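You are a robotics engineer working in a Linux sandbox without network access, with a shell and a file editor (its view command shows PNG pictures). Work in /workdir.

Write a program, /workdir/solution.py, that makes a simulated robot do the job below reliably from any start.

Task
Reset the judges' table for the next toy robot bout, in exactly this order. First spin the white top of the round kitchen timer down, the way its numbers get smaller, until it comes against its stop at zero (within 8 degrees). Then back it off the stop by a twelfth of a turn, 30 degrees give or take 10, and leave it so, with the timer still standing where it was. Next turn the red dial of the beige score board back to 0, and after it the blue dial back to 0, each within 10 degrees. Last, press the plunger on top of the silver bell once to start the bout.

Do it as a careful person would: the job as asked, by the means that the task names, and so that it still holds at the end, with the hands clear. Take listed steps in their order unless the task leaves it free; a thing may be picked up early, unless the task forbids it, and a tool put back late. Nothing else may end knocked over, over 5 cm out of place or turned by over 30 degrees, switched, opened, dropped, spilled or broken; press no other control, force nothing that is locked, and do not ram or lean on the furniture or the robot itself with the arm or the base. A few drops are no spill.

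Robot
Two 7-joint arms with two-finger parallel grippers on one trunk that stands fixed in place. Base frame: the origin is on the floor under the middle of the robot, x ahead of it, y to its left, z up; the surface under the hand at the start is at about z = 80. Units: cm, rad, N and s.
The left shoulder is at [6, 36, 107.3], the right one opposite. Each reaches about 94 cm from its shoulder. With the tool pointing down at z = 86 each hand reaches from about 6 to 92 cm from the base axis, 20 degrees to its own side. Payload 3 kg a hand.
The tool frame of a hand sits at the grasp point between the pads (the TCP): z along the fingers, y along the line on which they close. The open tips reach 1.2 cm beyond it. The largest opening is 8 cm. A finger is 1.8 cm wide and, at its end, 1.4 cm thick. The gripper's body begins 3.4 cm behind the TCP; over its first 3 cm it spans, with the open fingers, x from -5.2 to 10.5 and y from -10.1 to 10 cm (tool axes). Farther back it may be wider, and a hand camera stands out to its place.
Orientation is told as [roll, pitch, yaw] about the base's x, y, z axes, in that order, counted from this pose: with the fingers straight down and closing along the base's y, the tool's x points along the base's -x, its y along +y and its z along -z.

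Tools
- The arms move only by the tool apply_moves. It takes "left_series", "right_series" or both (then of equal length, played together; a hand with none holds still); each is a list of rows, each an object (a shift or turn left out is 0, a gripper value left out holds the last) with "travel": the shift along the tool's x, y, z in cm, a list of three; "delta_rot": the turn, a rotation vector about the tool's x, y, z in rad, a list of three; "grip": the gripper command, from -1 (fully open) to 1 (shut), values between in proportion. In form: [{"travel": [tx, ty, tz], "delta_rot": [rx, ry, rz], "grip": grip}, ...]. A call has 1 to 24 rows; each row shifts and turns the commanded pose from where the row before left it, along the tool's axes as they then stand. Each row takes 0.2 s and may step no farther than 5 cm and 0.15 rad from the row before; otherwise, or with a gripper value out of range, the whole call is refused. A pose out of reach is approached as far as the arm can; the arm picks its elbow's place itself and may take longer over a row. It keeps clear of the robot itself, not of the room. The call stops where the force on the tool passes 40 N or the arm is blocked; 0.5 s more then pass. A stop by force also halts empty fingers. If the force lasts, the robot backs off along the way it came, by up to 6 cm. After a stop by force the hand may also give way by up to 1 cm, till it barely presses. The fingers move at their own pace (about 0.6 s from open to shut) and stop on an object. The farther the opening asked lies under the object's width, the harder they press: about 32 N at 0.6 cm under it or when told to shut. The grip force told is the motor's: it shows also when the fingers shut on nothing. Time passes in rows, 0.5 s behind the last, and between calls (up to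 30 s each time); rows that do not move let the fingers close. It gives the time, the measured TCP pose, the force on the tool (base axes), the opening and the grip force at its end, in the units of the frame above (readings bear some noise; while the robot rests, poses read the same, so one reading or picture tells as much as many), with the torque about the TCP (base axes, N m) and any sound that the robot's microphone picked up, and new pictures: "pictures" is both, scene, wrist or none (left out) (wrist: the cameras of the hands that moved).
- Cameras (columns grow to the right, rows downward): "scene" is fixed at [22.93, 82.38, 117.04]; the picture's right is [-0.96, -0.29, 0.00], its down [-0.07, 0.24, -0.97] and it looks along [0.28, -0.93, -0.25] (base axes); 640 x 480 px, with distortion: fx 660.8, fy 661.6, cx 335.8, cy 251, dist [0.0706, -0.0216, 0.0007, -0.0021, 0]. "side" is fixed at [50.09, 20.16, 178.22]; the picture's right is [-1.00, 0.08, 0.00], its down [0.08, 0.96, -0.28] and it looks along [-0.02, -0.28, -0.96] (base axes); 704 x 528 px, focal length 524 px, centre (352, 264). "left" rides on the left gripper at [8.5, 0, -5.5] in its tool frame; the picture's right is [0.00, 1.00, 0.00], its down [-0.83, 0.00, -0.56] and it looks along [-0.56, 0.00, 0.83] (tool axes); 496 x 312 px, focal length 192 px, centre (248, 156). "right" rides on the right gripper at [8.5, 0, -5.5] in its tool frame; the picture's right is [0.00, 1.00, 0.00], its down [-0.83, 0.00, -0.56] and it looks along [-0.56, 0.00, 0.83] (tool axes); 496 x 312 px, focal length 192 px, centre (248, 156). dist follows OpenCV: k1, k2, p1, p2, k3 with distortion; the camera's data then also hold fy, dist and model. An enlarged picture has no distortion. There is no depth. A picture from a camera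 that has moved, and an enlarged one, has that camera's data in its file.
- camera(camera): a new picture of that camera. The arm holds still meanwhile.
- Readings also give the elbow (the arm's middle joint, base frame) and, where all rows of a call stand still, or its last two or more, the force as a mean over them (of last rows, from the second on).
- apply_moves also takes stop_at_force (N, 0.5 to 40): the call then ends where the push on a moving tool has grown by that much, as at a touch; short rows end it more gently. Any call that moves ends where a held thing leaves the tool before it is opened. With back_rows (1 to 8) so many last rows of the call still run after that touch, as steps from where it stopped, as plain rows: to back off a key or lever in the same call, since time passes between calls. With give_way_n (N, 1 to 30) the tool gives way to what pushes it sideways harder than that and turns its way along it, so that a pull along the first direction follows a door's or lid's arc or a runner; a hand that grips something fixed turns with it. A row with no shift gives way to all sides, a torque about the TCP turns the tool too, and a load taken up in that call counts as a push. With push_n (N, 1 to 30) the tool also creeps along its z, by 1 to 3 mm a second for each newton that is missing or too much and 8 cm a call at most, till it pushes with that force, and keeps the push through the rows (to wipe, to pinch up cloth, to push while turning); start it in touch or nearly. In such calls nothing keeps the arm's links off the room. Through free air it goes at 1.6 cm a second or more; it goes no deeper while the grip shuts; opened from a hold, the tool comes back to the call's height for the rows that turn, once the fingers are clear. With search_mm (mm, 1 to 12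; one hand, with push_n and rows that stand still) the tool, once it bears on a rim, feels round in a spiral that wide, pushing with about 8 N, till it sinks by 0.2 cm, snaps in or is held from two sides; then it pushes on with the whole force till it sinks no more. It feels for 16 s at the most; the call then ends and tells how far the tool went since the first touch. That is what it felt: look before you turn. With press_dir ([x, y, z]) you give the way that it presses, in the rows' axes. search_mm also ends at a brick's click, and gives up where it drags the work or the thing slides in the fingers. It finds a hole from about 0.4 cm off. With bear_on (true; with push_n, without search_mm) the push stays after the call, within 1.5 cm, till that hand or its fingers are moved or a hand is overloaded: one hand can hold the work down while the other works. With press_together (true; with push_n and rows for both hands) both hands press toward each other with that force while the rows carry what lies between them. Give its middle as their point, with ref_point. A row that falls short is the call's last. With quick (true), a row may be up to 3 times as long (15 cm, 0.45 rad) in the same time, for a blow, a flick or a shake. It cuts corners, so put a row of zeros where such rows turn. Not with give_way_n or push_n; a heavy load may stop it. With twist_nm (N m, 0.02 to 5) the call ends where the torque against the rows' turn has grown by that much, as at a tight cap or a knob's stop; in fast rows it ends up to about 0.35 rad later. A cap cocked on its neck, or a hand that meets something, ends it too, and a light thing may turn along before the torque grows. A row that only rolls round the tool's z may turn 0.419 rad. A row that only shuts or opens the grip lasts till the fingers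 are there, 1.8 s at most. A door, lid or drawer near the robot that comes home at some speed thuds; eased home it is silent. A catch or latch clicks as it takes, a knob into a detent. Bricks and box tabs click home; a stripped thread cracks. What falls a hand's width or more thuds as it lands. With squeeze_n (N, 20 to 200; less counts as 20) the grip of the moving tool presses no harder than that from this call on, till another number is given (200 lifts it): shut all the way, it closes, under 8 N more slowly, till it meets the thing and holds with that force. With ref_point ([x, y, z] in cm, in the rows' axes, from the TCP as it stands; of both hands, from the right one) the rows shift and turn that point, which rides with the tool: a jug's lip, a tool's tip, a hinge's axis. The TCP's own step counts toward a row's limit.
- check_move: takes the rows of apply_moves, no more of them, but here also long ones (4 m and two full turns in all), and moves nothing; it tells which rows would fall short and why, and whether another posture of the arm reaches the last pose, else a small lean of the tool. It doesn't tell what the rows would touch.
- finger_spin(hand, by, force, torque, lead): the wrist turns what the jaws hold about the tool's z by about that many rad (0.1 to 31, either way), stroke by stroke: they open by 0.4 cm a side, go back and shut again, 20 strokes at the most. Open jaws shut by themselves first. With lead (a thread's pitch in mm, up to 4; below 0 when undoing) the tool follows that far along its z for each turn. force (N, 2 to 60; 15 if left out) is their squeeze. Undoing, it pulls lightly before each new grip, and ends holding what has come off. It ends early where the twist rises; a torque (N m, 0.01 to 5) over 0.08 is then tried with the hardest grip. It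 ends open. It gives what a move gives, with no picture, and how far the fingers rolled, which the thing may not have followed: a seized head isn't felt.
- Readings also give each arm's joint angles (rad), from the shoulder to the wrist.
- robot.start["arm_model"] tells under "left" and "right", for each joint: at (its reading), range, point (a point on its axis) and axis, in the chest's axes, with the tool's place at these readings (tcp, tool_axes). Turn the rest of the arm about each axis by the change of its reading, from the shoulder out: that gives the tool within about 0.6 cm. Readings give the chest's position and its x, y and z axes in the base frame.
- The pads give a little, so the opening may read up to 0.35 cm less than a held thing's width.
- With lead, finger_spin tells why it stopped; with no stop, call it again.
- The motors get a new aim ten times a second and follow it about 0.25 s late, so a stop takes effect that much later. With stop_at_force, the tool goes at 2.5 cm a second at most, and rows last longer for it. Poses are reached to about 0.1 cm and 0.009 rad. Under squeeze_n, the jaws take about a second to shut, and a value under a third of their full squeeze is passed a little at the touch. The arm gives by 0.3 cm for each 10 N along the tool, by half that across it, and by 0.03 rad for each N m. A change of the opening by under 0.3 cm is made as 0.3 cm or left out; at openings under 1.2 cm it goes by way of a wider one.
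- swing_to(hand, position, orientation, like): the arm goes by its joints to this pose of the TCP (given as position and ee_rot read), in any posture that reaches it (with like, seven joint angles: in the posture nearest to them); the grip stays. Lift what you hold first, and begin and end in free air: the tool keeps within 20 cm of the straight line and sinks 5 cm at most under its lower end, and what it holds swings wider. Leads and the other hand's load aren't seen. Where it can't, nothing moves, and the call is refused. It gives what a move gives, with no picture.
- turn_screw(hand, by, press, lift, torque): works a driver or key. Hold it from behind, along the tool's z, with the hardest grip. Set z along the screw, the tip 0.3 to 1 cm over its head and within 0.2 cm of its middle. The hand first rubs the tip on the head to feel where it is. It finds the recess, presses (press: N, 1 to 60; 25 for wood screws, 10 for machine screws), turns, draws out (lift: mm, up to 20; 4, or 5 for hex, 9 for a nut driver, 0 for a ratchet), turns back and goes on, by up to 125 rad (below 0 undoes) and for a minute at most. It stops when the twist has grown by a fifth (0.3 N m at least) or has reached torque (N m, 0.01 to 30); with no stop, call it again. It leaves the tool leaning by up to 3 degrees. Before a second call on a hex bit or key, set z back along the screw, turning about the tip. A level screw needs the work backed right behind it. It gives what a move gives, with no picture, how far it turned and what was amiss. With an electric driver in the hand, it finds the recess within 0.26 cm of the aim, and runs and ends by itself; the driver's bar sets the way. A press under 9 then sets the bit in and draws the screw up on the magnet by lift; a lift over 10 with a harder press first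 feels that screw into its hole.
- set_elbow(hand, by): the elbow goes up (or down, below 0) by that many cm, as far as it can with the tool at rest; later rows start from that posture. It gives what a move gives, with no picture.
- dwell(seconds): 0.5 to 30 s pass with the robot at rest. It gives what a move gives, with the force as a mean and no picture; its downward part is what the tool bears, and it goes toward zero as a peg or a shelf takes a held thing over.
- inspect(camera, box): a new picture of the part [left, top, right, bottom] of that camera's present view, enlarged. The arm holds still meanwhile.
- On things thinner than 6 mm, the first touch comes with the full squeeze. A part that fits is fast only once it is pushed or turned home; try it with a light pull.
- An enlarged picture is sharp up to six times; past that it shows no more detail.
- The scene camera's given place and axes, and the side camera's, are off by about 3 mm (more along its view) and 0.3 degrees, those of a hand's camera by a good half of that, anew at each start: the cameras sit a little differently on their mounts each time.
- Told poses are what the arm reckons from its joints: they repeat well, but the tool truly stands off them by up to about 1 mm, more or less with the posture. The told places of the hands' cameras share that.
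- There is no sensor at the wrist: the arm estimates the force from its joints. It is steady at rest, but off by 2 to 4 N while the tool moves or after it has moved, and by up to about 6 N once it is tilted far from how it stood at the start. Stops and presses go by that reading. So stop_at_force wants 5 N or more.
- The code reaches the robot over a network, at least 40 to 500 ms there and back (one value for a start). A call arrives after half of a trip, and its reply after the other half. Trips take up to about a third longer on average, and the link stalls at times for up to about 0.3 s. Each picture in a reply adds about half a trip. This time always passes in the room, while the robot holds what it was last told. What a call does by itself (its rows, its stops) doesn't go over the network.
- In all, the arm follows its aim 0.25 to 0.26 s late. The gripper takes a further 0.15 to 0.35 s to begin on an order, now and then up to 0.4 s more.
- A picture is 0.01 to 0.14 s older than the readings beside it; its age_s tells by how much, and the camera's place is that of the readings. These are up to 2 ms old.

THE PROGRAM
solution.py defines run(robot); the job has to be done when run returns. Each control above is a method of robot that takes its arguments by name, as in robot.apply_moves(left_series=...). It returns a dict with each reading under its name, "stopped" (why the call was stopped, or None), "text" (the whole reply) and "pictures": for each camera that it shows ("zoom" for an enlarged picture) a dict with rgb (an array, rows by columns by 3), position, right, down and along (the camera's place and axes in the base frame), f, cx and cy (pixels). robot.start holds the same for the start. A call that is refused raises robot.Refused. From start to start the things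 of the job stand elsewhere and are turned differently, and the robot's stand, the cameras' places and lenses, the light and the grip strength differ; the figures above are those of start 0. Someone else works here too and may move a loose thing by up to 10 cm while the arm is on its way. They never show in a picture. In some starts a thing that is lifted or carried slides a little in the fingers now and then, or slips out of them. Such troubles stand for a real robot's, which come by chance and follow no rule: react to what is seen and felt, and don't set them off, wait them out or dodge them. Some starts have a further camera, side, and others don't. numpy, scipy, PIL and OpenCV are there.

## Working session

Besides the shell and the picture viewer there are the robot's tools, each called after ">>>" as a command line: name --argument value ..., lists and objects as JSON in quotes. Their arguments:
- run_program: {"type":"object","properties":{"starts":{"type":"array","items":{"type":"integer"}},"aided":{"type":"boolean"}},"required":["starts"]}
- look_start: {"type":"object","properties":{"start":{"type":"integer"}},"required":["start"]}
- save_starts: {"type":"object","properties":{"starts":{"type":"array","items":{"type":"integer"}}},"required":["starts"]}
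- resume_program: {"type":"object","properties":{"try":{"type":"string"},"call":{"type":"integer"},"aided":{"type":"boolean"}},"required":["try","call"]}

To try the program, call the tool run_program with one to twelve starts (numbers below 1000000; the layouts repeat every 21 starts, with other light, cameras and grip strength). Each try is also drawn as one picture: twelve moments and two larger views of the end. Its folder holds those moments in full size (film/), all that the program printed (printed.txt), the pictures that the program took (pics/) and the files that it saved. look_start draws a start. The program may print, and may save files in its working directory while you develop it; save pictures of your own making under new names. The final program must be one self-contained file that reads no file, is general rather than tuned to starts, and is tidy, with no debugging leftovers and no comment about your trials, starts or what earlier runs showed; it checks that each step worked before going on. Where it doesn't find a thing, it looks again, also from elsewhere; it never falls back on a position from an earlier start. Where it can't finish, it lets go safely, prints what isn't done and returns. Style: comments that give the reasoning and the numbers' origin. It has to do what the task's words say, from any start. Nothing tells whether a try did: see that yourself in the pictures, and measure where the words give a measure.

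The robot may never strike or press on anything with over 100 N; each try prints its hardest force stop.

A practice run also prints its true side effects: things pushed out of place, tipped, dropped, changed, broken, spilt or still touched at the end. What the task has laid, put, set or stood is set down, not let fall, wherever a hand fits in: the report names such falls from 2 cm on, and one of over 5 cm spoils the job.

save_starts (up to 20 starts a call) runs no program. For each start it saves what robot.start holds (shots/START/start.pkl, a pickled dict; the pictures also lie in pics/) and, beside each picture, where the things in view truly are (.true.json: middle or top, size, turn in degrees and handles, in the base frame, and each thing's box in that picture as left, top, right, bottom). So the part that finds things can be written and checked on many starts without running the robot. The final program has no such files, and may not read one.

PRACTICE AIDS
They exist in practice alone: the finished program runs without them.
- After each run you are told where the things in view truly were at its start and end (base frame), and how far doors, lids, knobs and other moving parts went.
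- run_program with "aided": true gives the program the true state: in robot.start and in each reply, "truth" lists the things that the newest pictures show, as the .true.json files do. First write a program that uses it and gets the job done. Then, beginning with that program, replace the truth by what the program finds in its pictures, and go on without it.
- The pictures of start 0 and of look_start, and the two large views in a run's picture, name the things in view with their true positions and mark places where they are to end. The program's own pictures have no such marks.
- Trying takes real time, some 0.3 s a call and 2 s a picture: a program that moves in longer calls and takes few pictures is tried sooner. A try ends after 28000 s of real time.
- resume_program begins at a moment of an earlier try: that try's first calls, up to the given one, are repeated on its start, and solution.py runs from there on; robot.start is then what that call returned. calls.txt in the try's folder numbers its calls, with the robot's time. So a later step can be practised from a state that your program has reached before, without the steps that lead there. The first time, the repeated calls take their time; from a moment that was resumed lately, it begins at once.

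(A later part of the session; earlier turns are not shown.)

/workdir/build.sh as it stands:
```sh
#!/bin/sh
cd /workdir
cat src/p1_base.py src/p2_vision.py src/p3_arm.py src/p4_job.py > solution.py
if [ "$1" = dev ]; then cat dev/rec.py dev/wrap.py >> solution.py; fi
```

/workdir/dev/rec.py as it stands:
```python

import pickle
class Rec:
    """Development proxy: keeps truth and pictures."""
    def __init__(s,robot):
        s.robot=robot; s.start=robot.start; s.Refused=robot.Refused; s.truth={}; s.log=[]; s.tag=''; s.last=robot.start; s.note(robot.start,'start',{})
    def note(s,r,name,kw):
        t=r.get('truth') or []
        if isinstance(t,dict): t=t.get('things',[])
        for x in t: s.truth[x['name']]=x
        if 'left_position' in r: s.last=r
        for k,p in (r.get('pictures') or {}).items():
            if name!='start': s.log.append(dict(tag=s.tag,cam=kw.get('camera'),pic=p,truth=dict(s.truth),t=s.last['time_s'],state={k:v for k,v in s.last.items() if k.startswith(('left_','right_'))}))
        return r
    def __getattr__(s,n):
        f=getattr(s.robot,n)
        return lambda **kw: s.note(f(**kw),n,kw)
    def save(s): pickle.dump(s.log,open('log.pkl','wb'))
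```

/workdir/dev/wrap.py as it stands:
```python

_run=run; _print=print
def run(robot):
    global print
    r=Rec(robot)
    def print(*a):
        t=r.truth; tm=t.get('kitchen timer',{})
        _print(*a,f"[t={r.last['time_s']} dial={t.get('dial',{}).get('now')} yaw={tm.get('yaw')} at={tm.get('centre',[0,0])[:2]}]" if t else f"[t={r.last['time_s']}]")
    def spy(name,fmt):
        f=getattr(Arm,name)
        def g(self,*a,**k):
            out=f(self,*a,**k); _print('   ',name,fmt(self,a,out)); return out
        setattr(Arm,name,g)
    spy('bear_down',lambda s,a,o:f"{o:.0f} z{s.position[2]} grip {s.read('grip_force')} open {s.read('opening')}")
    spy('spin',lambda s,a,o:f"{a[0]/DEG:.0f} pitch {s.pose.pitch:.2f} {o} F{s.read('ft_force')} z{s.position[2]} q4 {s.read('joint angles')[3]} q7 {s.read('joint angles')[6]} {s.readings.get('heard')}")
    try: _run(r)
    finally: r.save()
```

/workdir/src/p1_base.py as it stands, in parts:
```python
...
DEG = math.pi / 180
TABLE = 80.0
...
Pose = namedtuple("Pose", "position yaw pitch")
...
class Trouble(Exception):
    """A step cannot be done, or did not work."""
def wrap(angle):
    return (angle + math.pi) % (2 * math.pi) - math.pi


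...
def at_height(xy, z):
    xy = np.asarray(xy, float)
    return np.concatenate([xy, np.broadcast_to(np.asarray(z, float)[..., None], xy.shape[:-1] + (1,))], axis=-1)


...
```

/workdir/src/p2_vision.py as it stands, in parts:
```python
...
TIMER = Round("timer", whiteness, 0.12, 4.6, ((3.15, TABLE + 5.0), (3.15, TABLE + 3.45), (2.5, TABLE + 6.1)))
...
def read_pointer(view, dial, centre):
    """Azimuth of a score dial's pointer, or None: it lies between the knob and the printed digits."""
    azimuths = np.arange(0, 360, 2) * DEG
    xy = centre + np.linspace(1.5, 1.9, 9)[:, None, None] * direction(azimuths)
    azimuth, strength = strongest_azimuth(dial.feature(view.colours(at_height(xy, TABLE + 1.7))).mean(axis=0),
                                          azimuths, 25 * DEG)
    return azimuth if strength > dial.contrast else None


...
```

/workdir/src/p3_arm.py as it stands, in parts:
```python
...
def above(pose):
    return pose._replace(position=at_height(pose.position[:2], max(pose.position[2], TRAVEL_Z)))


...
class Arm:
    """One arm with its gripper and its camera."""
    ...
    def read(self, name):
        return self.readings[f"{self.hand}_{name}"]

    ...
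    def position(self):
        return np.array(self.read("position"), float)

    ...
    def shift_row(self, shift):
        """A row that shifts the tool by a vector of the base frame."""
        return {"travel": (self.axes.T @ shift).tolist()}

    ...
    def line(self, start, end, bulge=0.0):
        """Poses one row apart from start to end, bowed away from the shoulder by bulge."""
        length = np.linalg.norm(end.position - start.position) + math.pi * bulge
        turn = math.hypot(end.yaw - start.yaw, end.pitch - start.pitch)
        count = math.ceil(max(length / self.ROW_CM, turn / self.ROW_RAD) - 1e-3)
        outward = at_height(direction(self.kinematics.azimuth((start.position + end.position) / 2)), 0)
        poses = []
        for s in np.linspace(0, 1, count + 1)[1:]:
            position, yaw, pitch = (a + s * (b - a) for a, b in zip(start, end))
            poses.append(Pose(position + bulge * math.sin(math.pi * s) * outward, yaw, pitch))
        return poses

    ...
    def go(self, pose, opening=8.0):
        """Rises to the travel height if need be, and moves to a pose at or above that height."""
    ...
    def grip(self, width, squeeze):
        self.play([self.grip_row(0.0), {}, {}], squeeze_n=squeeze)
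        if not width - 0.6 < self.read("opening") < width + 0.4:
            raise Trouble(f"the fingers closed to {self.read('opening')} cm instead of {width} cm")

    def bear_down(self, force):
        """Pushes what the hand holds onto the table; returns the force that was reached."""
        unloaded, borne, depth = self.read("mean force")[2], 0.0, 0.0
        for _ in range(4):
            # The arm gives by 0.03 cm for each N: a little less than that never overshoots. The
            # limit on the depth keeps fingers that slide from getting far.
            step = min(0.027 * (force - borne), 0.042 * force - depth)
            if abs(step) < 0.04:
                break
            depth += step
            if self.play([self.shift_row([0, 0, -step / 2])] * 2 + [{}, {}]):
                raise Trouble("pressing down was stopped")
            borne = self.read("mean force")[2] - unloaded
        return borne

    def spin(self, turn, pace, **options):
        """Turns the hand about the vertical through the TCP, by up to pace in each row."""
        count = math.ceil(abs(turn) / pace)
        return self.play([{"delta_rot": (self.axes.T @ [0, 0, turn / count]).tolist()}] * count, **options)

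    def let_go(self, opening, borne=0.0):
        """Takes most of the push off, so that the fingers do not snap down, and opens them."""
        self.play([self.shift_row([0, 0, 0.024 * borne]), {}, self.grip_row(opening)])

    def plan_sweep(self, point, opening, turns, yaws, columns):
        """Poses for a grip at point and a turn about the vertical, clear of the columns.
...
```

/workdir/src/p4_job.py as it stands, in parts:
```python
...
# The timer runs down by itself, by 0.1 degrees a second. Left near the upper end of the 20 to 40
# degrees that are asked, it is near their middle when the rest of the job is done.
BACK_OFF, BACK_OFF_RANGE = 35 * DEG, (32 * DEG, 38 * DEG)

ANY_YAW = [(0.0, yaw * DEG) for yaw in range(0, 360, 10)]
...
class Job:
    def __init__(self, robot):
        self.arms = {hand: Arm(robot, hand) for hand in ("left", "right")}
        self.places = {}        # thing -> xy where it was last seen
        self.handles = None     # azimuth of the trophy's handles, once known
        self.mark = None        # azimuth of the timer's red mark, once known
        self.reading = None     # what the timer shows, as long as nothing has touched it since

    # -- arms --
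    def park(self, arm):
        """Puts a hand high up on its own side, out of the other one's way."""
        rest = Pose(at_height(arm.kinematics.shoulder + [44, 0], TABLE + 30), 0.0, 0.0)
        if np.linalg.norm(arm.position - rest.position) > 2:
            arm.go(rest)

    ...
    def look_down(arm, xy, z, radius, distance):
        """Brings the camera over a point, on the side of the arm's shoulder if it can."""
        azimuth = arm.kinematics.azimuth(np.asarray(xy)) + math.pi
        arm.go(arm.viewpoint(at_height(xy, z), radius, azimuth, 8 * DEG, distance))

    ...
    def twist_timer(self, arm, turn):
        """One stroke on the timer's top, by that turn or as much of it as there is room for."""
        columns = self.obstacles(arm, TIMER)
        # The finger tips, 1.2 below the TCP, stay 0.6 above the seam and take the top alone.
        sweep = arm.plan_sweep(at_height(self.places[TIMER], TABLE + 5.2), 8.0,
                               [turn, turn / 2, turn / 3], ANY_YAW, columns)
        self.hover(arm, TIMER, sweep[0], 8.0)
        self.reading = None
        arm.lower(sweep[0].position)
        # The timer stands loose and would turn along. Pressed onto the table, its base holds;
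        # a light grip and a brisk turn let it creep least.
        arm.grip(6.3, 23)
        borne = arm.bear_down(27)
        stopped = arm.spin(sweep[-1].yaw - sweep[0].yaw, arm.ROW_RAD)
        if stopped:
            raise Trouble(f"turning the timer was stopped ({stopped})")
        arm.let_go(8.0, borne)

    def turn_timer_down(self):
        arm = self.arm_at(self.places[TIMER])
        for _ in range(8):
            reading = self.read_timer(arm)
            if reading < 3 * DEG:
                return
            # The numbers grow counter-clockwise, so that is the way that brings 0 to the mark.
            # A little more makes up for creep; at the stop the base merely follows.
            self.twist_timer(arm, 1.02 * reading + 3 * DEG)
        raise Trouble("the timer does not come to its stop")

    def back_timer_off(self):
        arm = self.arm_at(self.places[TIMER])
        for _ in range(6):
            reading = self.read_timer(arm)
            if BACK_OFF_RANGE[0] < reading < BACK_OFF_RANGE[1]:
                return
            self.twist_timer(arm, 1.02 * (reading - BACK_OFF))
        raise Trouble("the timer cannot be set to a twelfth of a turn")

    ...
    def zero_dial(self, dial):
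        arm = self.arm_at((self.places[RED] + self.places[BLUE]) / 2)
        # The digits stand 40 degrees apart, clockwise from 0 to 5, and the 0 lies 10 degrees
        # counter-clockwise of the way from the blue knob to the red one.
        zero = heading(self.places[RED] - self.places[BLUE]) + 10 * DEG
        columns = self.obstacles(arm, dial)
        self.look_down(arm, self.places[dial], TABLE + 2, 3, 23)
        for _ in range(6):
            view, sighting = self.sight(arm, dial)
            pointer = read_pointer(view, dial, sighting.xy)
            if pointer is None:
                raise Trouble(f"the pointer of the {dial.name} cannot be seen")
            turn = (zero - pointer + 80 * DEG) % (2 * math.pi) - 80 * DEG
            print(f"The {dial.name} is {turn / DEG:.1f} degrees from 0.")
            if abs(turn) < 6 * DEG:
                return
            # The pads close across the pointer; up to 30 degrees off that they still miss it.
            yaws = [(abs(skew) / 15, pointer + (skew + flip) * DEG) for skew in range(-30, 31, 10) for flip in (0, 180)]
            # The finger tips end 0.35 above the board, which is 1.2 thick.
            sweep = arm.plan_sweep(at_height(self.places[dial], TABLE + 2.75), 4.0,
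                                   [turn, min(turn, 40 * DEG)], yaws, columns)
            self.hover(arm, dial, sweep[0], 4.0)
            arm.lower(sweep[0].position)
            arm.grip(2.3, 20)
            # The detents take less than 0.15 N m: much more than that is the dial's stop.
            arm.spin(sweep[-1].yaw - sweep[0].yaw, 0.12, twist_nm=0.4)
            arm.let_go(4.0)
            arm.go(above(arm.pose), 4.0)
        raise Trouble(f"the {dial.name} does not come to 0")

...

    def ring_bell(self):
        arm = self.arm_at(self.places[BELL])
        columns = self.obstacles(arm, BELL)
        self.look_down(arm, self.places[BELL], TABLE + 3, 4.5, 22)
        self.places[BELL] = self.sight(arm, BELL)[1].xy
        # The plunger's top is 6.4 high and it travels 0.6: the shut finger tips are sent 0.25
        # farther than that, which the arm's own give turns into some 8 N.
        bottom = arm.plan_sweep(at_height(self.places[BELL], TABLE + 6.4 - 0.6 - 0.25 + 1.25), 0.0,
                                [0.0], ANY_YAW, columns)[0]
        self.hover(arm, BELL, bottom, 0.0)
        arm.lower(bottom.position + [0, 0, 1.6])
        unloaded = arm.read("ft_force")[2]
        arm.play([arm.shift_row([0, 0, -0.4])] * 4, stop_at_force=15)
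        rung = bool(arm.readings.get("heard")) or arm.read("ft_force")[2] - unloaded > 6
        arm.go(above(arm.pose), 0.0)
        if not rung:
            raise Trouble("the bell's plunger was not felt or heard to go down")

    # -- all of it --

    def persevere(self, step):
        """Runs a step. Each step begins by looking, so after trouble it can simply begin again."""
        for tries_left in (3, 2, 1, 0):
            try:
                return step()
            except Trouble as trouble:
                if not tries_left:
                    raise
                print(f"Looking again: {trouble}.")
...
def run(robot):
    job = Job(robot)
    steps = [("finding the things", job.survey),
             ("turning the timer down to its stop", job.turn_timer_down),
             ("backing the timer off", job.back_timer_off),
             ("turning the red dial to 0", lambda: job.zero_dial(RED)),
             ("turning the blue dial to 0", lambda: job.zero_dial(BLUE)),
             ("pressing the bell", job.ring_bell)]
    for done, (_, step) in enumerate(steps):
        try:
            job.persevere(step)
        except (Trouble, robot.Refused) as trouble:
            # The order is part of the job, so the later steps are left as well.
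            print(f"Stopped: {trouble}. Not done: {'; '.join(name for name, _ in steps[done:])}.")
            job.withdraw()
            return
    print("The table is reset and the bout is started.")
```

>>> run_program --starts '[20,5,13]' --aided true

```text
start 20: the program ran to its end; ended at 153 s after 93 calls; force stops 0; side effects: none; picture: runs/015_start20/film.png
truly, at the start (base frame, cm): dial middle [42.4, 21.2, 84.8], turned to 119.3 degrees (shut 0.0, open 355.0); red score dial middle [61.8, -17.7, 81.7], turned to 80.0 degrees (shut 0.0, open 200.0); blue score dial middle [61.7, -26.7, 81.7], turned to 40.0 degrees (shut 0.0, open 200.0); bell plunger middle [42.8, -14.7, 86.1], slid to -0.0 (shut 0.0, open 0.6); blue armour brick middle [60.6, 27.7, 84.2], turned 10.0 degrees; grey scoop of the white robot middle [66.3, 28.6, 82.4], turned to -0.0 degrees (shut 0.0, open 70.0); white flipper toy robot middle [64.6, 28.3, 81.9], turned 10.0 degrees; white flipper toy robot front wheels middle [65.3, 28.5, 81.1], turned to -0.0 degrees (shut 0.0, open 360.0); white flipper toy robot rear wheels middle [60.9, 27.7, 81.1], turned to -0.0 degrees (shut 0.0, open 360.0); sponge middle [78.5, 31.1, 81.6]; kitchen timer middle [42.4, 21.2, 81.7], turned -179.0 degrees; trophy cup middle [59.8, -8.0, 85.3], turned -100.0 degrees; bout bell middle [42.8, -14.7, 82.6], turned -90.0 degrees; rubber stamp middle [90.4, -3.0, 83.8], turned -82.0 degrees; index card middle [76.3, -21.9, 80.0], turned -87.0 degrees; marker pen middle [84.3, -11.4, 80.9], turned -8.0 degrees
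truly, at the end (base frame, cm): dial middle [42.3, 21.4, 84.8], turned to 27.6 degrees (shut 0.0, open 355.0); red score dial middle [61.5, -17.5, 81.7], turned to -0.0 degrees (shut 0.0, open 200.0); blue score dial middle [61.5, -26.7, 81.7], turned to -0.0 degrees (shut 0.0, open 200.0); bell plunger middle [42.8, -14.7, 86.1], slid to -0.0 (shut 0.0, open 0.6); bout bell middle [42.8, -14.7, 82.6], turned -90.0 degrees; trophy cup middle [59.8, -8.0, 85.3], turned -100.0 degrees; blue armour brick middle [60.6, 27.7, 84.2], turned 10.0 degrees; white flipper toy robot rear wheels middle [60.9, 27.7, 81.1], turned to -0.0 degrees (shut 0.0, open 360.0); white flipper toy robot middle [64.6, 28.3, 81.9], turned 10.0 degrees; kitchen timer middle [42.3, 21.4, 81.7], turned -175.0 degrees; grey scoop of the white robot middle [66.3, 28.6, 82.4], turned to -0.0 degrees (shut 0.0, open 70.0); white flipper toy robot front wheels middle [65.3, 28.5, 81.1], turned to -0.0 degrees (shut 0.0, open 360.0); index card middle [76.3, -21.9, 80.0], turned -87.0 degrees; sponge middle [78.5, 31.1, 81.6]; marker pen middle [84.3, -11.4, 80.9], turned -8.0 degrees
truly, parts that move: dial turns from 0 (shut) to 355 (open) degrees: 119.3 at the start, 0.4 to 119.3 on the way, 27.6 at the end; red score dial turns from 0 (shut) to 200 (open) degrees: 80 at the start, 0 to 80 on the way, -0 at the end; blue score dial turns from 0 (shut) to 200 (open) degrees: 40 at the start, -0 to 40 on the way, -0 at the end; bell plunger slides from 0 (shut) to 6 (open) mm: -0 at the start, -0 to 6 on the way, -0 at the end; grey scoop of the white robot turns from 0 (shut) to 70 (open) degrees: -0 at the start, -0 to -0 on the way, -0 at the end; white flipper toy robot front wheels turns from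 0 (shut) to 360 (open) degrees: -0 at the start, -0 to -0 on the way, -0 at the end; white flipper toy robot rear wheels turns from 0 (shut) to 360 (open) degrees: -0 at the start, -0 to -0 on the way, -0 at the end
The timer shows 114.8 degrees. [t=34.9 dial=115.7 yaw=-179.0 at=[42.4, 21.2]]
    bear_down 26 z85.23 grip 23.1 open 6.09
    spin 120 pitch -0.01 None F[-2.5, -1.5, 21.0] z84.9 q4 2.745 q7 1.257 None
The timer shows 1.7 degrees. [t=57.4 dial=1.0 yaw=-174.0 at=[42.4, 21.3]]
    bear_down 21 z84.84 grip 21.0 open 6.09
    spin -34 pitch -0.00 None F[-3.8, 2.8, 18.9] z84.72 q4 2.747 q7 -2.201 None
The timer shows 31.6 degrees. [t=76.7 dial=32.1 yaw=-175.0 at=[42.3, 21.4]]
    bear_down 23 z84.81 grip 22.2 open 6.16
    spin -3 pitch -0.00 None F[-2.7, 1.9, 23.3] z84.78 q4 2.756 q7 -1.461 None
The timer shows 32.5 degrees. [t=94.7 dial=33.4 yaw=-175.0 at=[42.3, 21.4]]
The red dial is 80.5 degrees from 0. [t=102.8 dial=32.6 yaw=-175.0 at=[42.3, 21.4]]
    spin 80 pitch -0.30 None F[-3.8, -5.2, 2.3] z83.03 q4 1.979 q7 -1.998 click, click
The red dial is -4.5 degrees from 0. [t=118.9 dial=31.0 yaw=-175.0 at=[42.3, 21.4]]
The blue dial is 41.0 degrees from 0. [t=125.0 dial=30.4 yaw=-175.0 at=[42.3, 21.4]]
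    spin 41 pitch -0.00 None F[2.5, -0.6, 1.2] z82.77 q4 2.162 q7 -1.347 click
The blue dial is -0.4 degrees from 0. [t=139.9 dial=28.9 yaw=-175.0 at=[42.3, 21.4]]
The table is reset and the bout is started. [t=153.0 dial=27.6 yaw=-175.0 at=[42.3, 21.4]]

start 5: the program ran to its end; ended at 229 s after 114 calls; force stops 0; side effects: none; picture: runs/015_start5/film.png
truly, at the start (base frame, cm): dial middle [33.9, 35.2, 84.8], turned to 119.3 degrees (shut 0.0, open 355.0); red score dial middle [65.6, -14.6, 81.7], turned to 80.0 degrees (shut 0.0, open 200.0); blue score dial middle [65.8, -23.6, 81.7], turned to 40.0 degrees (shut 0.0, open 200.0); bell plunger middle [46.5, -12.3, 86.1], slid to -0.0 (shut 0.0, open 0.6); trophy cup middle [62.7, 13.6, 85.3], turned -98.0 degrees; blue armour brick middle [62.7, 30.7, 84.2], turned 12.0 degrees; white flipper toy robot middle [66.8, 31.5, 81.9], turned 12.0 degrees; grey scoop of the white robot middle [68.4, 31.9, 82.4], turned to -0.0 degrees (shut 0.0, open 70.0); white flipper toy robot rear wheels middle [63.1, 30.8, 81.1], turned to -0.0 degrees (shut 0.0, open 360.0); white flipper toy robot front wheels middle [67.4, 31.7, 81.1], turned to -0.0 degrees (shut 0.0, open 360.0); bout bell middle [46.5, -12.3, 82.6], turned -88.0 degrees; sponge middle [80.6, 34.7, 81.6]; index card middle [80.2, -18.3, 80.0], turned -85.0 degrees; rubber stamp middle [93.6, 1.1, 83.8], turned -80.0 degrees; kitchen timer middle [33.9, 35.2, 81.7], turned 117.0 degrees; marker pen middle [87.9, -7.6, 80.9], turned -6.0 degrees
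truly, at the end (base frame, cm): dial middle [33.8, 34.8, 84.8], turned to 26.7 degrees (shut 0.0, open 355.0); red score dial middle [65.3, -14.5, 81.7], turned to -0.0 degrees (shut 0.0, open 200.0); blue score dial middle [65.6, -23.6, 81.7], turned to -0.0 degrees (shut 0.0, open 200.0); bell plunger middle [46.5, -12.3, 86.1], slid to -0.0 (shut 0.0, open 0.6); bout bell middle [46.5, -12.3, 82.6], turned -88.0 degrees; blue armour brick middle [62.7, 30.7, 84.2], turned 12.0 degrees; white flipper toy robot rear wheels middle [63.1, 30.8, 81.1], turned to -0.0 degrees (shut 0.0, open 360.0); trophy cup middle [62.7, 13.6, 85.3], turned -98.0 degrees; kitchen timer middle [33.8, 34.8, 81.7], turned 119.0 degrees; white flipper toy robot middle [66.8, 31.5, 81.9], turned 12.0 degrees; grey scoop of the white robot middle [68.4, 31.9, 82.4], turned to -0.0 degrees (shut 0.0, open 70.0); white flipper toy robot front wheels middle [67.4, 31.7, 81.1], turned to -0.0 degrees (shut 0.0, open 360.0); index card middle [80.2, -18.3, 80.0], turned -85.0 degrees; sponge middle [80.6, 34.7, 81.6]; marker pen middle [87.9, -7.6, 80.9], turned -6.0 degrees
truly, parts that move: dial turns from 0 (shut) to 355 (open) degrees: 119.3 at the start, -0 to 119.3 on the way, 26.7 at the end; red score dial turns from 0 (shut) to 200 (open) degrees: 80 at the start, -0 to 80 on the way, -0 at the end; blue score dial turns from 0 (shut) to 200 (open) degrees: 40 at the start, -0 to 40 on the way, -0 at the end; bell plunger slides from 0 (shut) to 6 (open) mm: -0 at the start, -0 to 6 on the way, -0 at the end; grey scoop of the white robot turns from 0 (shut) to 70 (open) degrees: -0 at the start, -0 to -0 on the way, -0 at the end; white flipper toy robot rear wheels turns from 0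 (shut) to 360 (open) degrees: -0 at the start, -0 to -0 on the way, -0 at the end; white flipper toy robot front wheels turns from 0 (shut) to 360 (open) degrees: -0 at the start, -0 to -0 on the way, -0 at the end
The timer shows 115.0 degrees. [t=46.1 dial=114.6 yaw=117.0 at=[33.9, 35.2]]
    bear_down 25 z85.51 grip 20.8 open 6.09
    spin 120 pitch 0.55 None F[1.1, -1.0, 17.0] z85.35 q4 2.852 q7 0.401 None
The timer shows 1.0 degrees. [t=76.8 dial=0.0 yaw=123.0 at=[33.9, 35.1]]
    bear_down 28 z85.45 grip 19.9 open 6.09
    spin -35 pitch 0.42 None F[-2.0, 1.8, 22.6] z85.3 q4 2.871 q7 -0.353 None
The timer shows 30.6 degrees. [t=100.7 dial=30.2 yaw=121.0 at=[33.8, 35.1]]
    bear_down 27 z85.35 grip 19.5 open 6.12
    spin -5 pitch 0.42 None F[-6.9, 0.0, 26.4] z85.33 q4 2.868 q7 -0.368 None
The timer shows 31.8 degrees. [t=124.5 dial=31.5 yaw=120.0 at=[33.8, 35.0]]
    bear_down 26 z85.32 grip 20.1 open 6.12
    spin -3 pitch 0.42 None F[-7.4, -2.6, 22.0] z85.31 q4 2.862 q7 -0.361 None
The timer shows 31.9 degrees. [t=149.9 dial=31.8 yaw=120.0 at=[33.7, 34.9]]
    bear_down 28 z85.33 grip 20.2 open 6.12
    spin -3 pitch 0.42 None F[-6.5, 2.7, 24.4] z85.32 q4 2.868 q7 -0.344 None
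The timer shows 32.4 degrees. [t=172.1 dial=32.4 yaw=119.0 at=[33.8, 34.8]]
The red dial is 81.0 degrees from 0. [t=180.1 dial=31.6 yaw=119.0 at=[33.8, 34.8]]
    spin 81 pitch 0.00 None F[4.4, -2.3, 1.4] z82.73 q4 1.904 q7 -1.381 click, click
The red dial is 0.1 degrees from 0. [t=196.9 dial=29.9 yaw=119.0 at=[33.8, 34.8]]
The blue dial is 41.1 degrees from 0. [t=200.7 dial=29.5 yaw=119.0 at=[33.8, 34.8]]
    spin 41 pitch -0.00 None F[2.9, -3.1, 3.5] z82.82 q4 1.993 q7 -1.529 click
The blue dial is 0.2 degrees from 0. [t=217.0 dial=27.9 yaw=119.0 at=[33.8, 34.8]]
The table is reset and the bout is started. [t=228.9 dial=26.7 yaw=119.0 at=[33.8, 34.8]]

start 13: the program ran to its end; ended at 148 s after 98 calls; force stops 0; side effects: none; picture: runs/015_start13/film.png
truly, at the start (base frame, cm): dial middle [47.7, 19.4, 84.8], turned to 119.3 degrees (shut 0.0, open 355.0); red score dial middle [64.1, -8.8, 81.7], turned to 80.0 degrees (shut 0.0, open 200.0); blue score dial middle [64.8, -17.7, 81.7], turned to 40.0 degrees (shut 0.0, open 200.0); bell plunger middle [45.0, -7.6, 86.1], slid to -0.0 (shut 0.0, open 0.6); trophy cup middle [59.6, 20.0, 85.3], turned -95.0 degrees; kitchen timer middle [47.7, 19.4, 81.7], turned -47.0 degrees; blue armour brick middle [58.7, 36.3, 84.2], turned 15.0 degrees; grey scoop of the white robot middle [64.3, 37.8, 82.4], turned to -0.0 degrees (shut 0.0, open 70.0); white flipper toy robot middle [62.7, 37.3, 81.9], turned 15.0 degrees; white flipper toy robot rear wheels middle [59.1, 36.4, 81.1], turned to -0.0 degrees (shut 0.0, open 360.0); white flipper toy robot front wheels middle [63.3, 37.5, 81.1], turned to -0.0 degrees (shut 0.0, open 360.0); bout bell middle [45.0, -7.6, 82.6], turned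 -85.0 degrees; rubber stamp middle [91.2, 8.5, 83.8], turned -77.0 degrees; sponge middle [76.3, 41.4, 81.6]; marker pen middle [86.0, -0.5, 80.9], turned -3.0 degrees; index card middle [78.9, -11.6, 80.0], turned -82.0 degrees
truly, at the end (base frame, cm): dial middle [47.9, 19.1, 84.8], turned to 27.8 degrees (shut 0.0, open 355.0); red score dial middle [63.9, -8.6, 81.7], turned to -0.0 degrees (shut 0.0, open 200.0); blue score dial middle [64.7, -17.7, 81.7], turned to -0.0 degrees (shut 0.0, open 200.0); bell plunger middle [45.0, -7.6, 86.1], slid to -0.0 (shut 0.0, open 0.6); bout bell middle [45.0, -7.6, 82.6], turned -85.0 degrees; blue armour brick middle [58.7, 36.3, 84.2], turned 15.0 degrees; kitchen timer middle [47.9, 19.1, 81.7], turned -41.0 degrees; white flipper toy robot rear wheels middle [59.1, 36.4, 81.1], turned to -0.0 degrees (shut 0.0, open 360.0); white flipper toy robot middle [62.7, 37.3, 81.9], turned 15.0 degrees; grey scoop of the white robot middle [64.3, 37.8, 82.4], turned to -0.0 degrees (shut 0.0, open 70.0); white flipper toy robot front wheels middle [63.3, 37.5, 81.1], turned to -0.0 degrees (shut 0.0, open 360.0); trophy cup middle [59.6, 20.0, 85.3], turned -95.0 degrees; index card middle [78.9, -11.6, 80.0], turned -82.0 degrees; sponge middle [76.3, 41.4, 81.6]; marker pen middle [86.0, -0.5, 80.9], turned -3.0 degrees
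truly, parts that move: dial turns from 0 (shut) to 355 (open) degrees: 119.3 at the start, -0 to 119.3 on the way, 27.8 at the end; red score dial turns from 0 (shut) to 200 (open) degrees: 80 at the start, -0 to 80 on the way, -0 at the end; blue score dial turns from 0 (shut) to 200 (open) degrees: 40 at the start, -0 to 40 on the way, -0 at the end; bell plunger slides from 0 (shut) to 6 (open) mm: -0 at the start, -0 to 6 on the way, -0 at the end; grey scoop of the white robot turns from 0 (shut) to 70 (open) degrees: -0 at the start, -0 to -0 on the way, -0 at the end; white flipper toy robot rear wheels turns from 0 (shut) to 360 (open) degrees: -0 at the start, -0 to -0 on the way, -0 at the end; white flipper toy robot front wheels turns from 0 (shut) to 360 (open) degrees: -0 at the start, -0 to -0 on the way, -0 at the end
The timer shows 115.9 degrees. [t=39.8 dial=115.3 yaw=-47.0 at=[47.7, 19.4]]
    bear_down 22 z84.96 grip 21.6 open 6.14
    spin 61 pitch -0.01 None F[-4.9, 2.1, 20.1] z84.83 q4 2.562 q7 1.134 None
The timer shows 55.9 degrees. [t=59.8 dial=56.0 yaw=-45.0 at=[47.8, 19.2]]
    bear_down 23 z84.98 grip 21.5 open 6.11
    spin 60 pitch -0.00 None F[-1.3, 2.7, 15.9] z84.78 q4 2.557 q7 1.056 None
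The timer shows 0.8 degrees. [t=79.5 dial=0.0 yaw=-41.0 at=[47.8, 19.0]]
    bear_down 23 z85.05 grip 21.8 open 6.14
    spin -35 pitch -0.01 None F[-1.6, -1.0, 16.6] z84.96 q4 2.559 q7 -0.419 None
The timer shows 32.7 degrees. [t=101.0 dial=32.5 yaw=-41.0 at=[47.9, 19.1]]
The red dial is 80.9 degrees from 0. [t=105.5 dial=32.0 yaw=-41.0 at=[47.9, 19.1]]
    spin 81 pitch 0.00 None F[-2.6, 1.3, 2.4] z82.74 q4 1.859 q7 -1.34 click, click
The red dial is -0.4 degrees from 0. [t=120.3 dial=30.6 yaw=-41.0 at=[47.9, 19.1]]
The blue dial is 41.1 degrees from 0. [t=123.5 dial=30.2 yaw=-41.0 at=[47.9, 19.1]]
    spin 41 pitch 0.00 None F[-3.6, 1.7, 2.9] z82.77 q4 1.965 q7 -1.47 click
The blue dial is -0.2 degrees from 0. [t=138.7 dial=28.7 yaw=-41.0 at=[47.9, 19.1]]
The table is reset and the bout is started. [t=148.4 dial=27.8 yaw=-41.0 at=[47.9, 19.1]]
```

View /workdir/runs/015_start20/film.png

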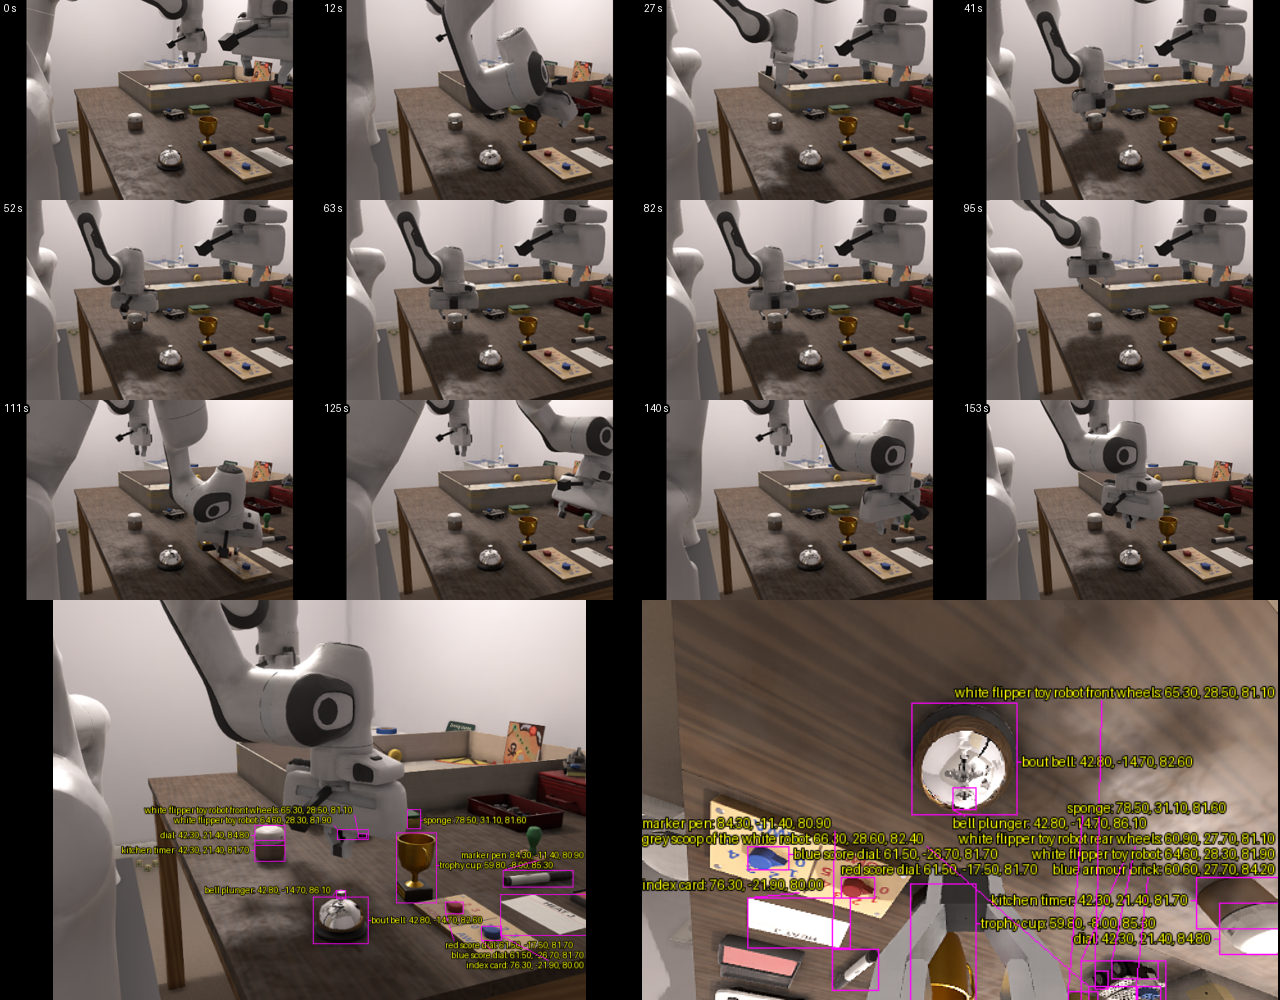

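```bash
cd /workdir; python - <<'E'
def sub(path,pairs):
    s=open(path).read()
    for a,b in pairs:
        assert s.count(a)==1,(path,a,s.count(a))
        s=s.replace(a,b)
    open(path,'w').write(s)
sub('src/p2_vision.py',[("TABLE + 1.7","TABLE + 1.5")])
s=open('src/p3_arm.py').read()
a=s.index('    def bear_down('); b=s.index('    def spin(')
s=s[:a]+'''    def bear_down(self, force):
        """Pushes what the hand holds onto the table; returns the force that was reached."""
        unloaded, height, borne = self.read("mean force")[2], self.position[2], 0.0
        for most in (0.6 * force, force, force):
            # The arm gives by 0.03 cm for each N: a little less than that never overshoots.
            step = 0.027 * min(force - borne, most)
            if self.play([self.shift_row([0, 0, -step / 2])] * 2 + [{}, {}]):
                raise Trouble("pressing down was stopped")
            borne = self.read("mean force")[2] - unloaded
            # Once the fingers begin to slide, they bear all that they can.
            if borne > force - 3 or height - self.position[2] > 0.25:
                break
        return borne

'''+s[b:]
open('src/p3_arm.py','w').write(s)
sub('src/p3_arm.py',[('''        """Poses one row apart from start to end, bowed away from the shoulder by bulge."""
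''','''        """Poses one row apart from start to end, bowed away from the shoulder by bulge.

        A way that is bowed inward is so for want of reach: the hand also stands upright on it.
        """
'''),
("length = np.linalg.norm(end.position - start.position) + math.pi * bulge\n        turn = math.hypot(end.yaw - start.yaw, end.pitch - start.pitch)\n",
 "upright = 1.0 if bulge < 0 else 0.0\n        length = np.linalg.norm(end.position - start.position) + math.pi * abs(bulge)\n        lean = abs(end.pitch - start.pitch) + upright * math.pi * max(abs(start.pitch), abs(end.pitch))\n        turn = math.hypot(end.yaw - start.yaw, lean)\n"),
("            poses.append(Pose(position + bulge * math.sin(math.pi * s) * outward, yaw, pitch))\n",
 "            bow = math.sin(math.pi * s)\n            poses.append(Pose(position + bow * bulge * outward, yaw, pitch * (1 - bow * upright)))\n")])
sub('src/p4_job.py',[
("""# degrees that are asked, it is near their middle when the rest of the job is done.
BACK_OFF, BACK_OFF_RANGE = 35 * DEG, (32 * DEG, 38 * DEG)
""","""# degrees that are asked, it is near their middle when the rest of the job, a minute, is done.
RUN_DOWN = 0.1 * DEG
BACK_OFF, BACK_OFF_RANGE = 35 * DEG, (30 * DEG, 38 * DEG)
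"""),
("""        self.reading = None     # what the timer shows, as long as nothing has touched it since
""","""        self.reading = None     # what the timer showed, as long as nothing has touched it since
        self.timer_left = None  # its reading and the time when it was left backed off
        self.rung = False
"""),
("shoulder + [44, 0], TABLE + 30), 0.0, 0.0)","shoulder * [1, 1.28] + [42, 0], TABLE + 30), 0.0, 0.0)"),
("""stay 0.6 above the seam and take the top alone.
        sweep = arm.plan_sweep(at_height(self.places[TIMER], TABLE + 5.2), 8.0,""","""stay 0.75 above the seam and take the top alone.
        sweep = arm.plan_sweep(at_height(self.places[TIMER], TABLE + 5.35), 8.0,"""),
("arm.grip(6.3, 23)\n        borne = arm.bear_down(27)","arm.grip(6.3, 25)\n        borne = arm.bear_down(27)"),
("""            # A little more makes up for creep; at the stop the base merely follows.
            self.twist_timer(arm, 1.02 * reading + 3 * DEG)""","""            # 3 degrees more bring it surely against the stop, where the base merely follows.
            self.twist_timer(arm, reading + 3 * DEG)"""),
("""                return
            self.twist_timer(arm, 1.02 * (reading - BACK_OFF))""","""                self.timer_left = reading, arm.readings["time_s"]
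                return
            self.twist_timer(arm, reading - BACK_OFF)"""),
("""there is room for.\"\"\"
""","""there is room for.\"\"\"
        # The pads' give and the creep of the base take some 2 degrees and 1.5 % of a stroke.
        turn = 1.015 * turn + math.copysign(2 * DEG, turn)
"""),
("""        self.look_down(arm, self.places[dial], TABLE + 2, 3, 23)
        for _ in range(6):
""","""        for _ in range(6):
            self.look_down(arm, self.places[dial], TABLE + 2, 3, 23)
"""),
("""            arm.let_go(4.0)
            arm.go(above(arm.pose), 4.0)
""","""            arm.let_go(4.0)
"""),
("""    def ring_bell(self):
""","""    def ring_bell(self):
        if self.rung:
            return
"""),
("""        rung = bool(""","""        self.rung = bool("""),
("""        arm.go(above(arm.pose), 0.0)
        if not rung:
            raise Trouble("the bell's plunger was not felt or heard to go down")
""","""        arm.go(above(arm.pose), 0.0)
        if not self.rung:
            raise Trouble("the bell's plunger was not felt or heard to go down")

    def finish(self):
        for arm in self.arms.values():
            self.park(arm)
        reading, since = self.timer_left
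        reading -= RUN_DOWN * (max(arm.readings["time_s"] for arm in self.arms.values()) - since)
        if reading < 20 * DEG:
            print(f"Not done: the timer has run down to about {reading / DEG:.0f} degrees meanwhile.")
        else:
            print(f"The table is reset and the bell is rung; the timer is at about {reading / DEG:.0f} degrees.")
"""),
("""             ("pressing the bell", job.ring_bell)]""","""             ("pressing the bell", job.ring_bell),
             ("taking the hands away", job.finish)]"""),
("""    print("The table is reset and the bout is started.")
""",""),
])
s=open('dev/wrap.py').read()
s=s.replace("    try: _run(r)","""    f=Arm.play
    def play(self,rows,**k):
        o=f(self,rows,**k)
        if k.get('stop_at_force')==15: _print('    bell',o,self.position[2],self.read('ft_force'),repr(self.readings.get('heard')))
        return o
    Arm.play=play
    try: _run(r)""")
s=s.replace(""" at={tm.get('centre',[0,0])[:2]}""","").replace(""" q4 {s.read('joint angles')[3]} q7 {s.read('joint angles')[6]}""","").replace("F{s.read('ft_force')}","F{s.read('ft_force')[2]}")
open('dev/wrap.py','w').write(s)
E
./build.sh dev; python dev/test_plan.py | grep -c FAIL
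```

```text
0
```

```bash
cd /workdir && cat build.sh && wc src/* && cat src/p1_base.py
```

```text
#!/bin/sh
cd /workdir
cat src/p1_base.py src/p2_vision.py src/p3_arm.py src/p4_job.py > solution.py
if [ "$1" = dev ]; then cat dev/rec.py dev/wrap.py >> solution.py; fi
   85   438  3243 src/p1_base.py
  186  1282  9392 src/p2_vision.py
  307  1999 16377 src/p3_arm.py
  320  1988 16035 src/p4_job.py
  898  5707 45047 total
"""Reset the judges' table: kitchen timer, red dial, blue dial, bell.

Everything is found with the two hand cameras. Lengths are in cm, angles in rad; azimuths and
turns count counter-clockwise as seen from above.
"""
import itertools
import math
from collections import namedtuple

import cv2
import numpy as np
from scipy import ndimage
from scipy.spatial.transform import Rotation

DEG = math.pi / 180
TABLE = 80.0

# The hand's lowest corner is at most 1.5 below the TCP and the tallest thing on the table, the
# trophy, ends at TABLE + 10.5: from this TCP height on the hand passes over everything.
TRAVEL_Z = TABLE + 13.5

# Pitch at which a hand camera looks straight down: it looks along [-0.56, 0, 0.83] of the tool.
CAMERA_DOWN = math.atan2(0.56, 0.83)

# A pose without roll keeps the line on which the fingers close level. At yaw 0 the camera is on
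# the robot's side of the hand; a positive pitch leans the wrist away from the camera.
Pose = namedtuple("Pose", "position yaw pitch")

# An upright cylinder that the hand has to stay out of.
Column = namedtuple("Column", "xy radius top")


class Trouble(Exception):
    """A step cannot be done, or did not work."""


def wrap(angle):
    return (angle + math.pi) % (2 * math.pi) - math.pi


def heading(vector):
    return math.atan2(vector[1], vector[0])


def direction(azimuth):
    return np.stack([np.cos(azimuth), np.sin(azimuth)], axis=-1)


def at_height(xy, z):
    xy = np.asarray(xy, float)
    return np.concatenate([xy, np.broadcast_to(np.asarray(z, float)[..., None], xy.shape[:-1] + (1,))], axis=-1)


def tool_axes(yaw, pitch, roll=0.0):
    """The tool's x, y and z as columns, in the base frame."""
    return Rotation.from_euler("xyz", [roll, pitch, yaw]).as_matrix() * [-1.0, 1.0, -1.0]


class View:
    """An undistorted picture together with the place of its camera."""

    def __init__(self, picture, shift=0.0):
        self.rgb = np.asarray(picture["rgb"], np.float32)
        self.eye = np.asarray(picture["position"], float) + shift
        self.axes = np.array([picture[name] for name in ("right", "down", "along")], float)
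        self.focal = picture["f"]
        self.middle = np.array([picture["cx"], picture["cy"]], float)

    def colours(self, points):
        """Colours at a grid of points of the room; NaN where the picture does not reach."""
        seen = (points - self.eye) @ self.axes.T
        pixels = self.middle - 0.5 + self.focal * seen[..., :2] / np.maximum(seen[..., 2:], 1e-3)
        return cv2.remap(self.rgb, pixels.clip(-9, 9999).astype(np.float32), None, cv2.INTER_LINEAR,
                         borderMode=cv2.BORDER_CONSTANT, borderValue=(np.nan,) * 3)

    def plan(self, centre, half, z, step):
        """The level plane at height z as seen from above: the xy of each cell, and its colour."""
        offsets = np.arange(-half, half + step / 2, step)
        xy = np.stack(np.meshgrid(offsets, offsets, indexing="ij"), axis=-1) + np.asarray(centre)[:2]
        return xy, self.colours(at_height(xy, z))

    def carry(self, xy, z, onto_z):
        """Where points at height z appear on the level plane at onto_z."""
        return self.eye[:2] + (xy - self.eye[:2]) * ((self.eye[2] - onto_z) / (self.eye[2] - z))
```

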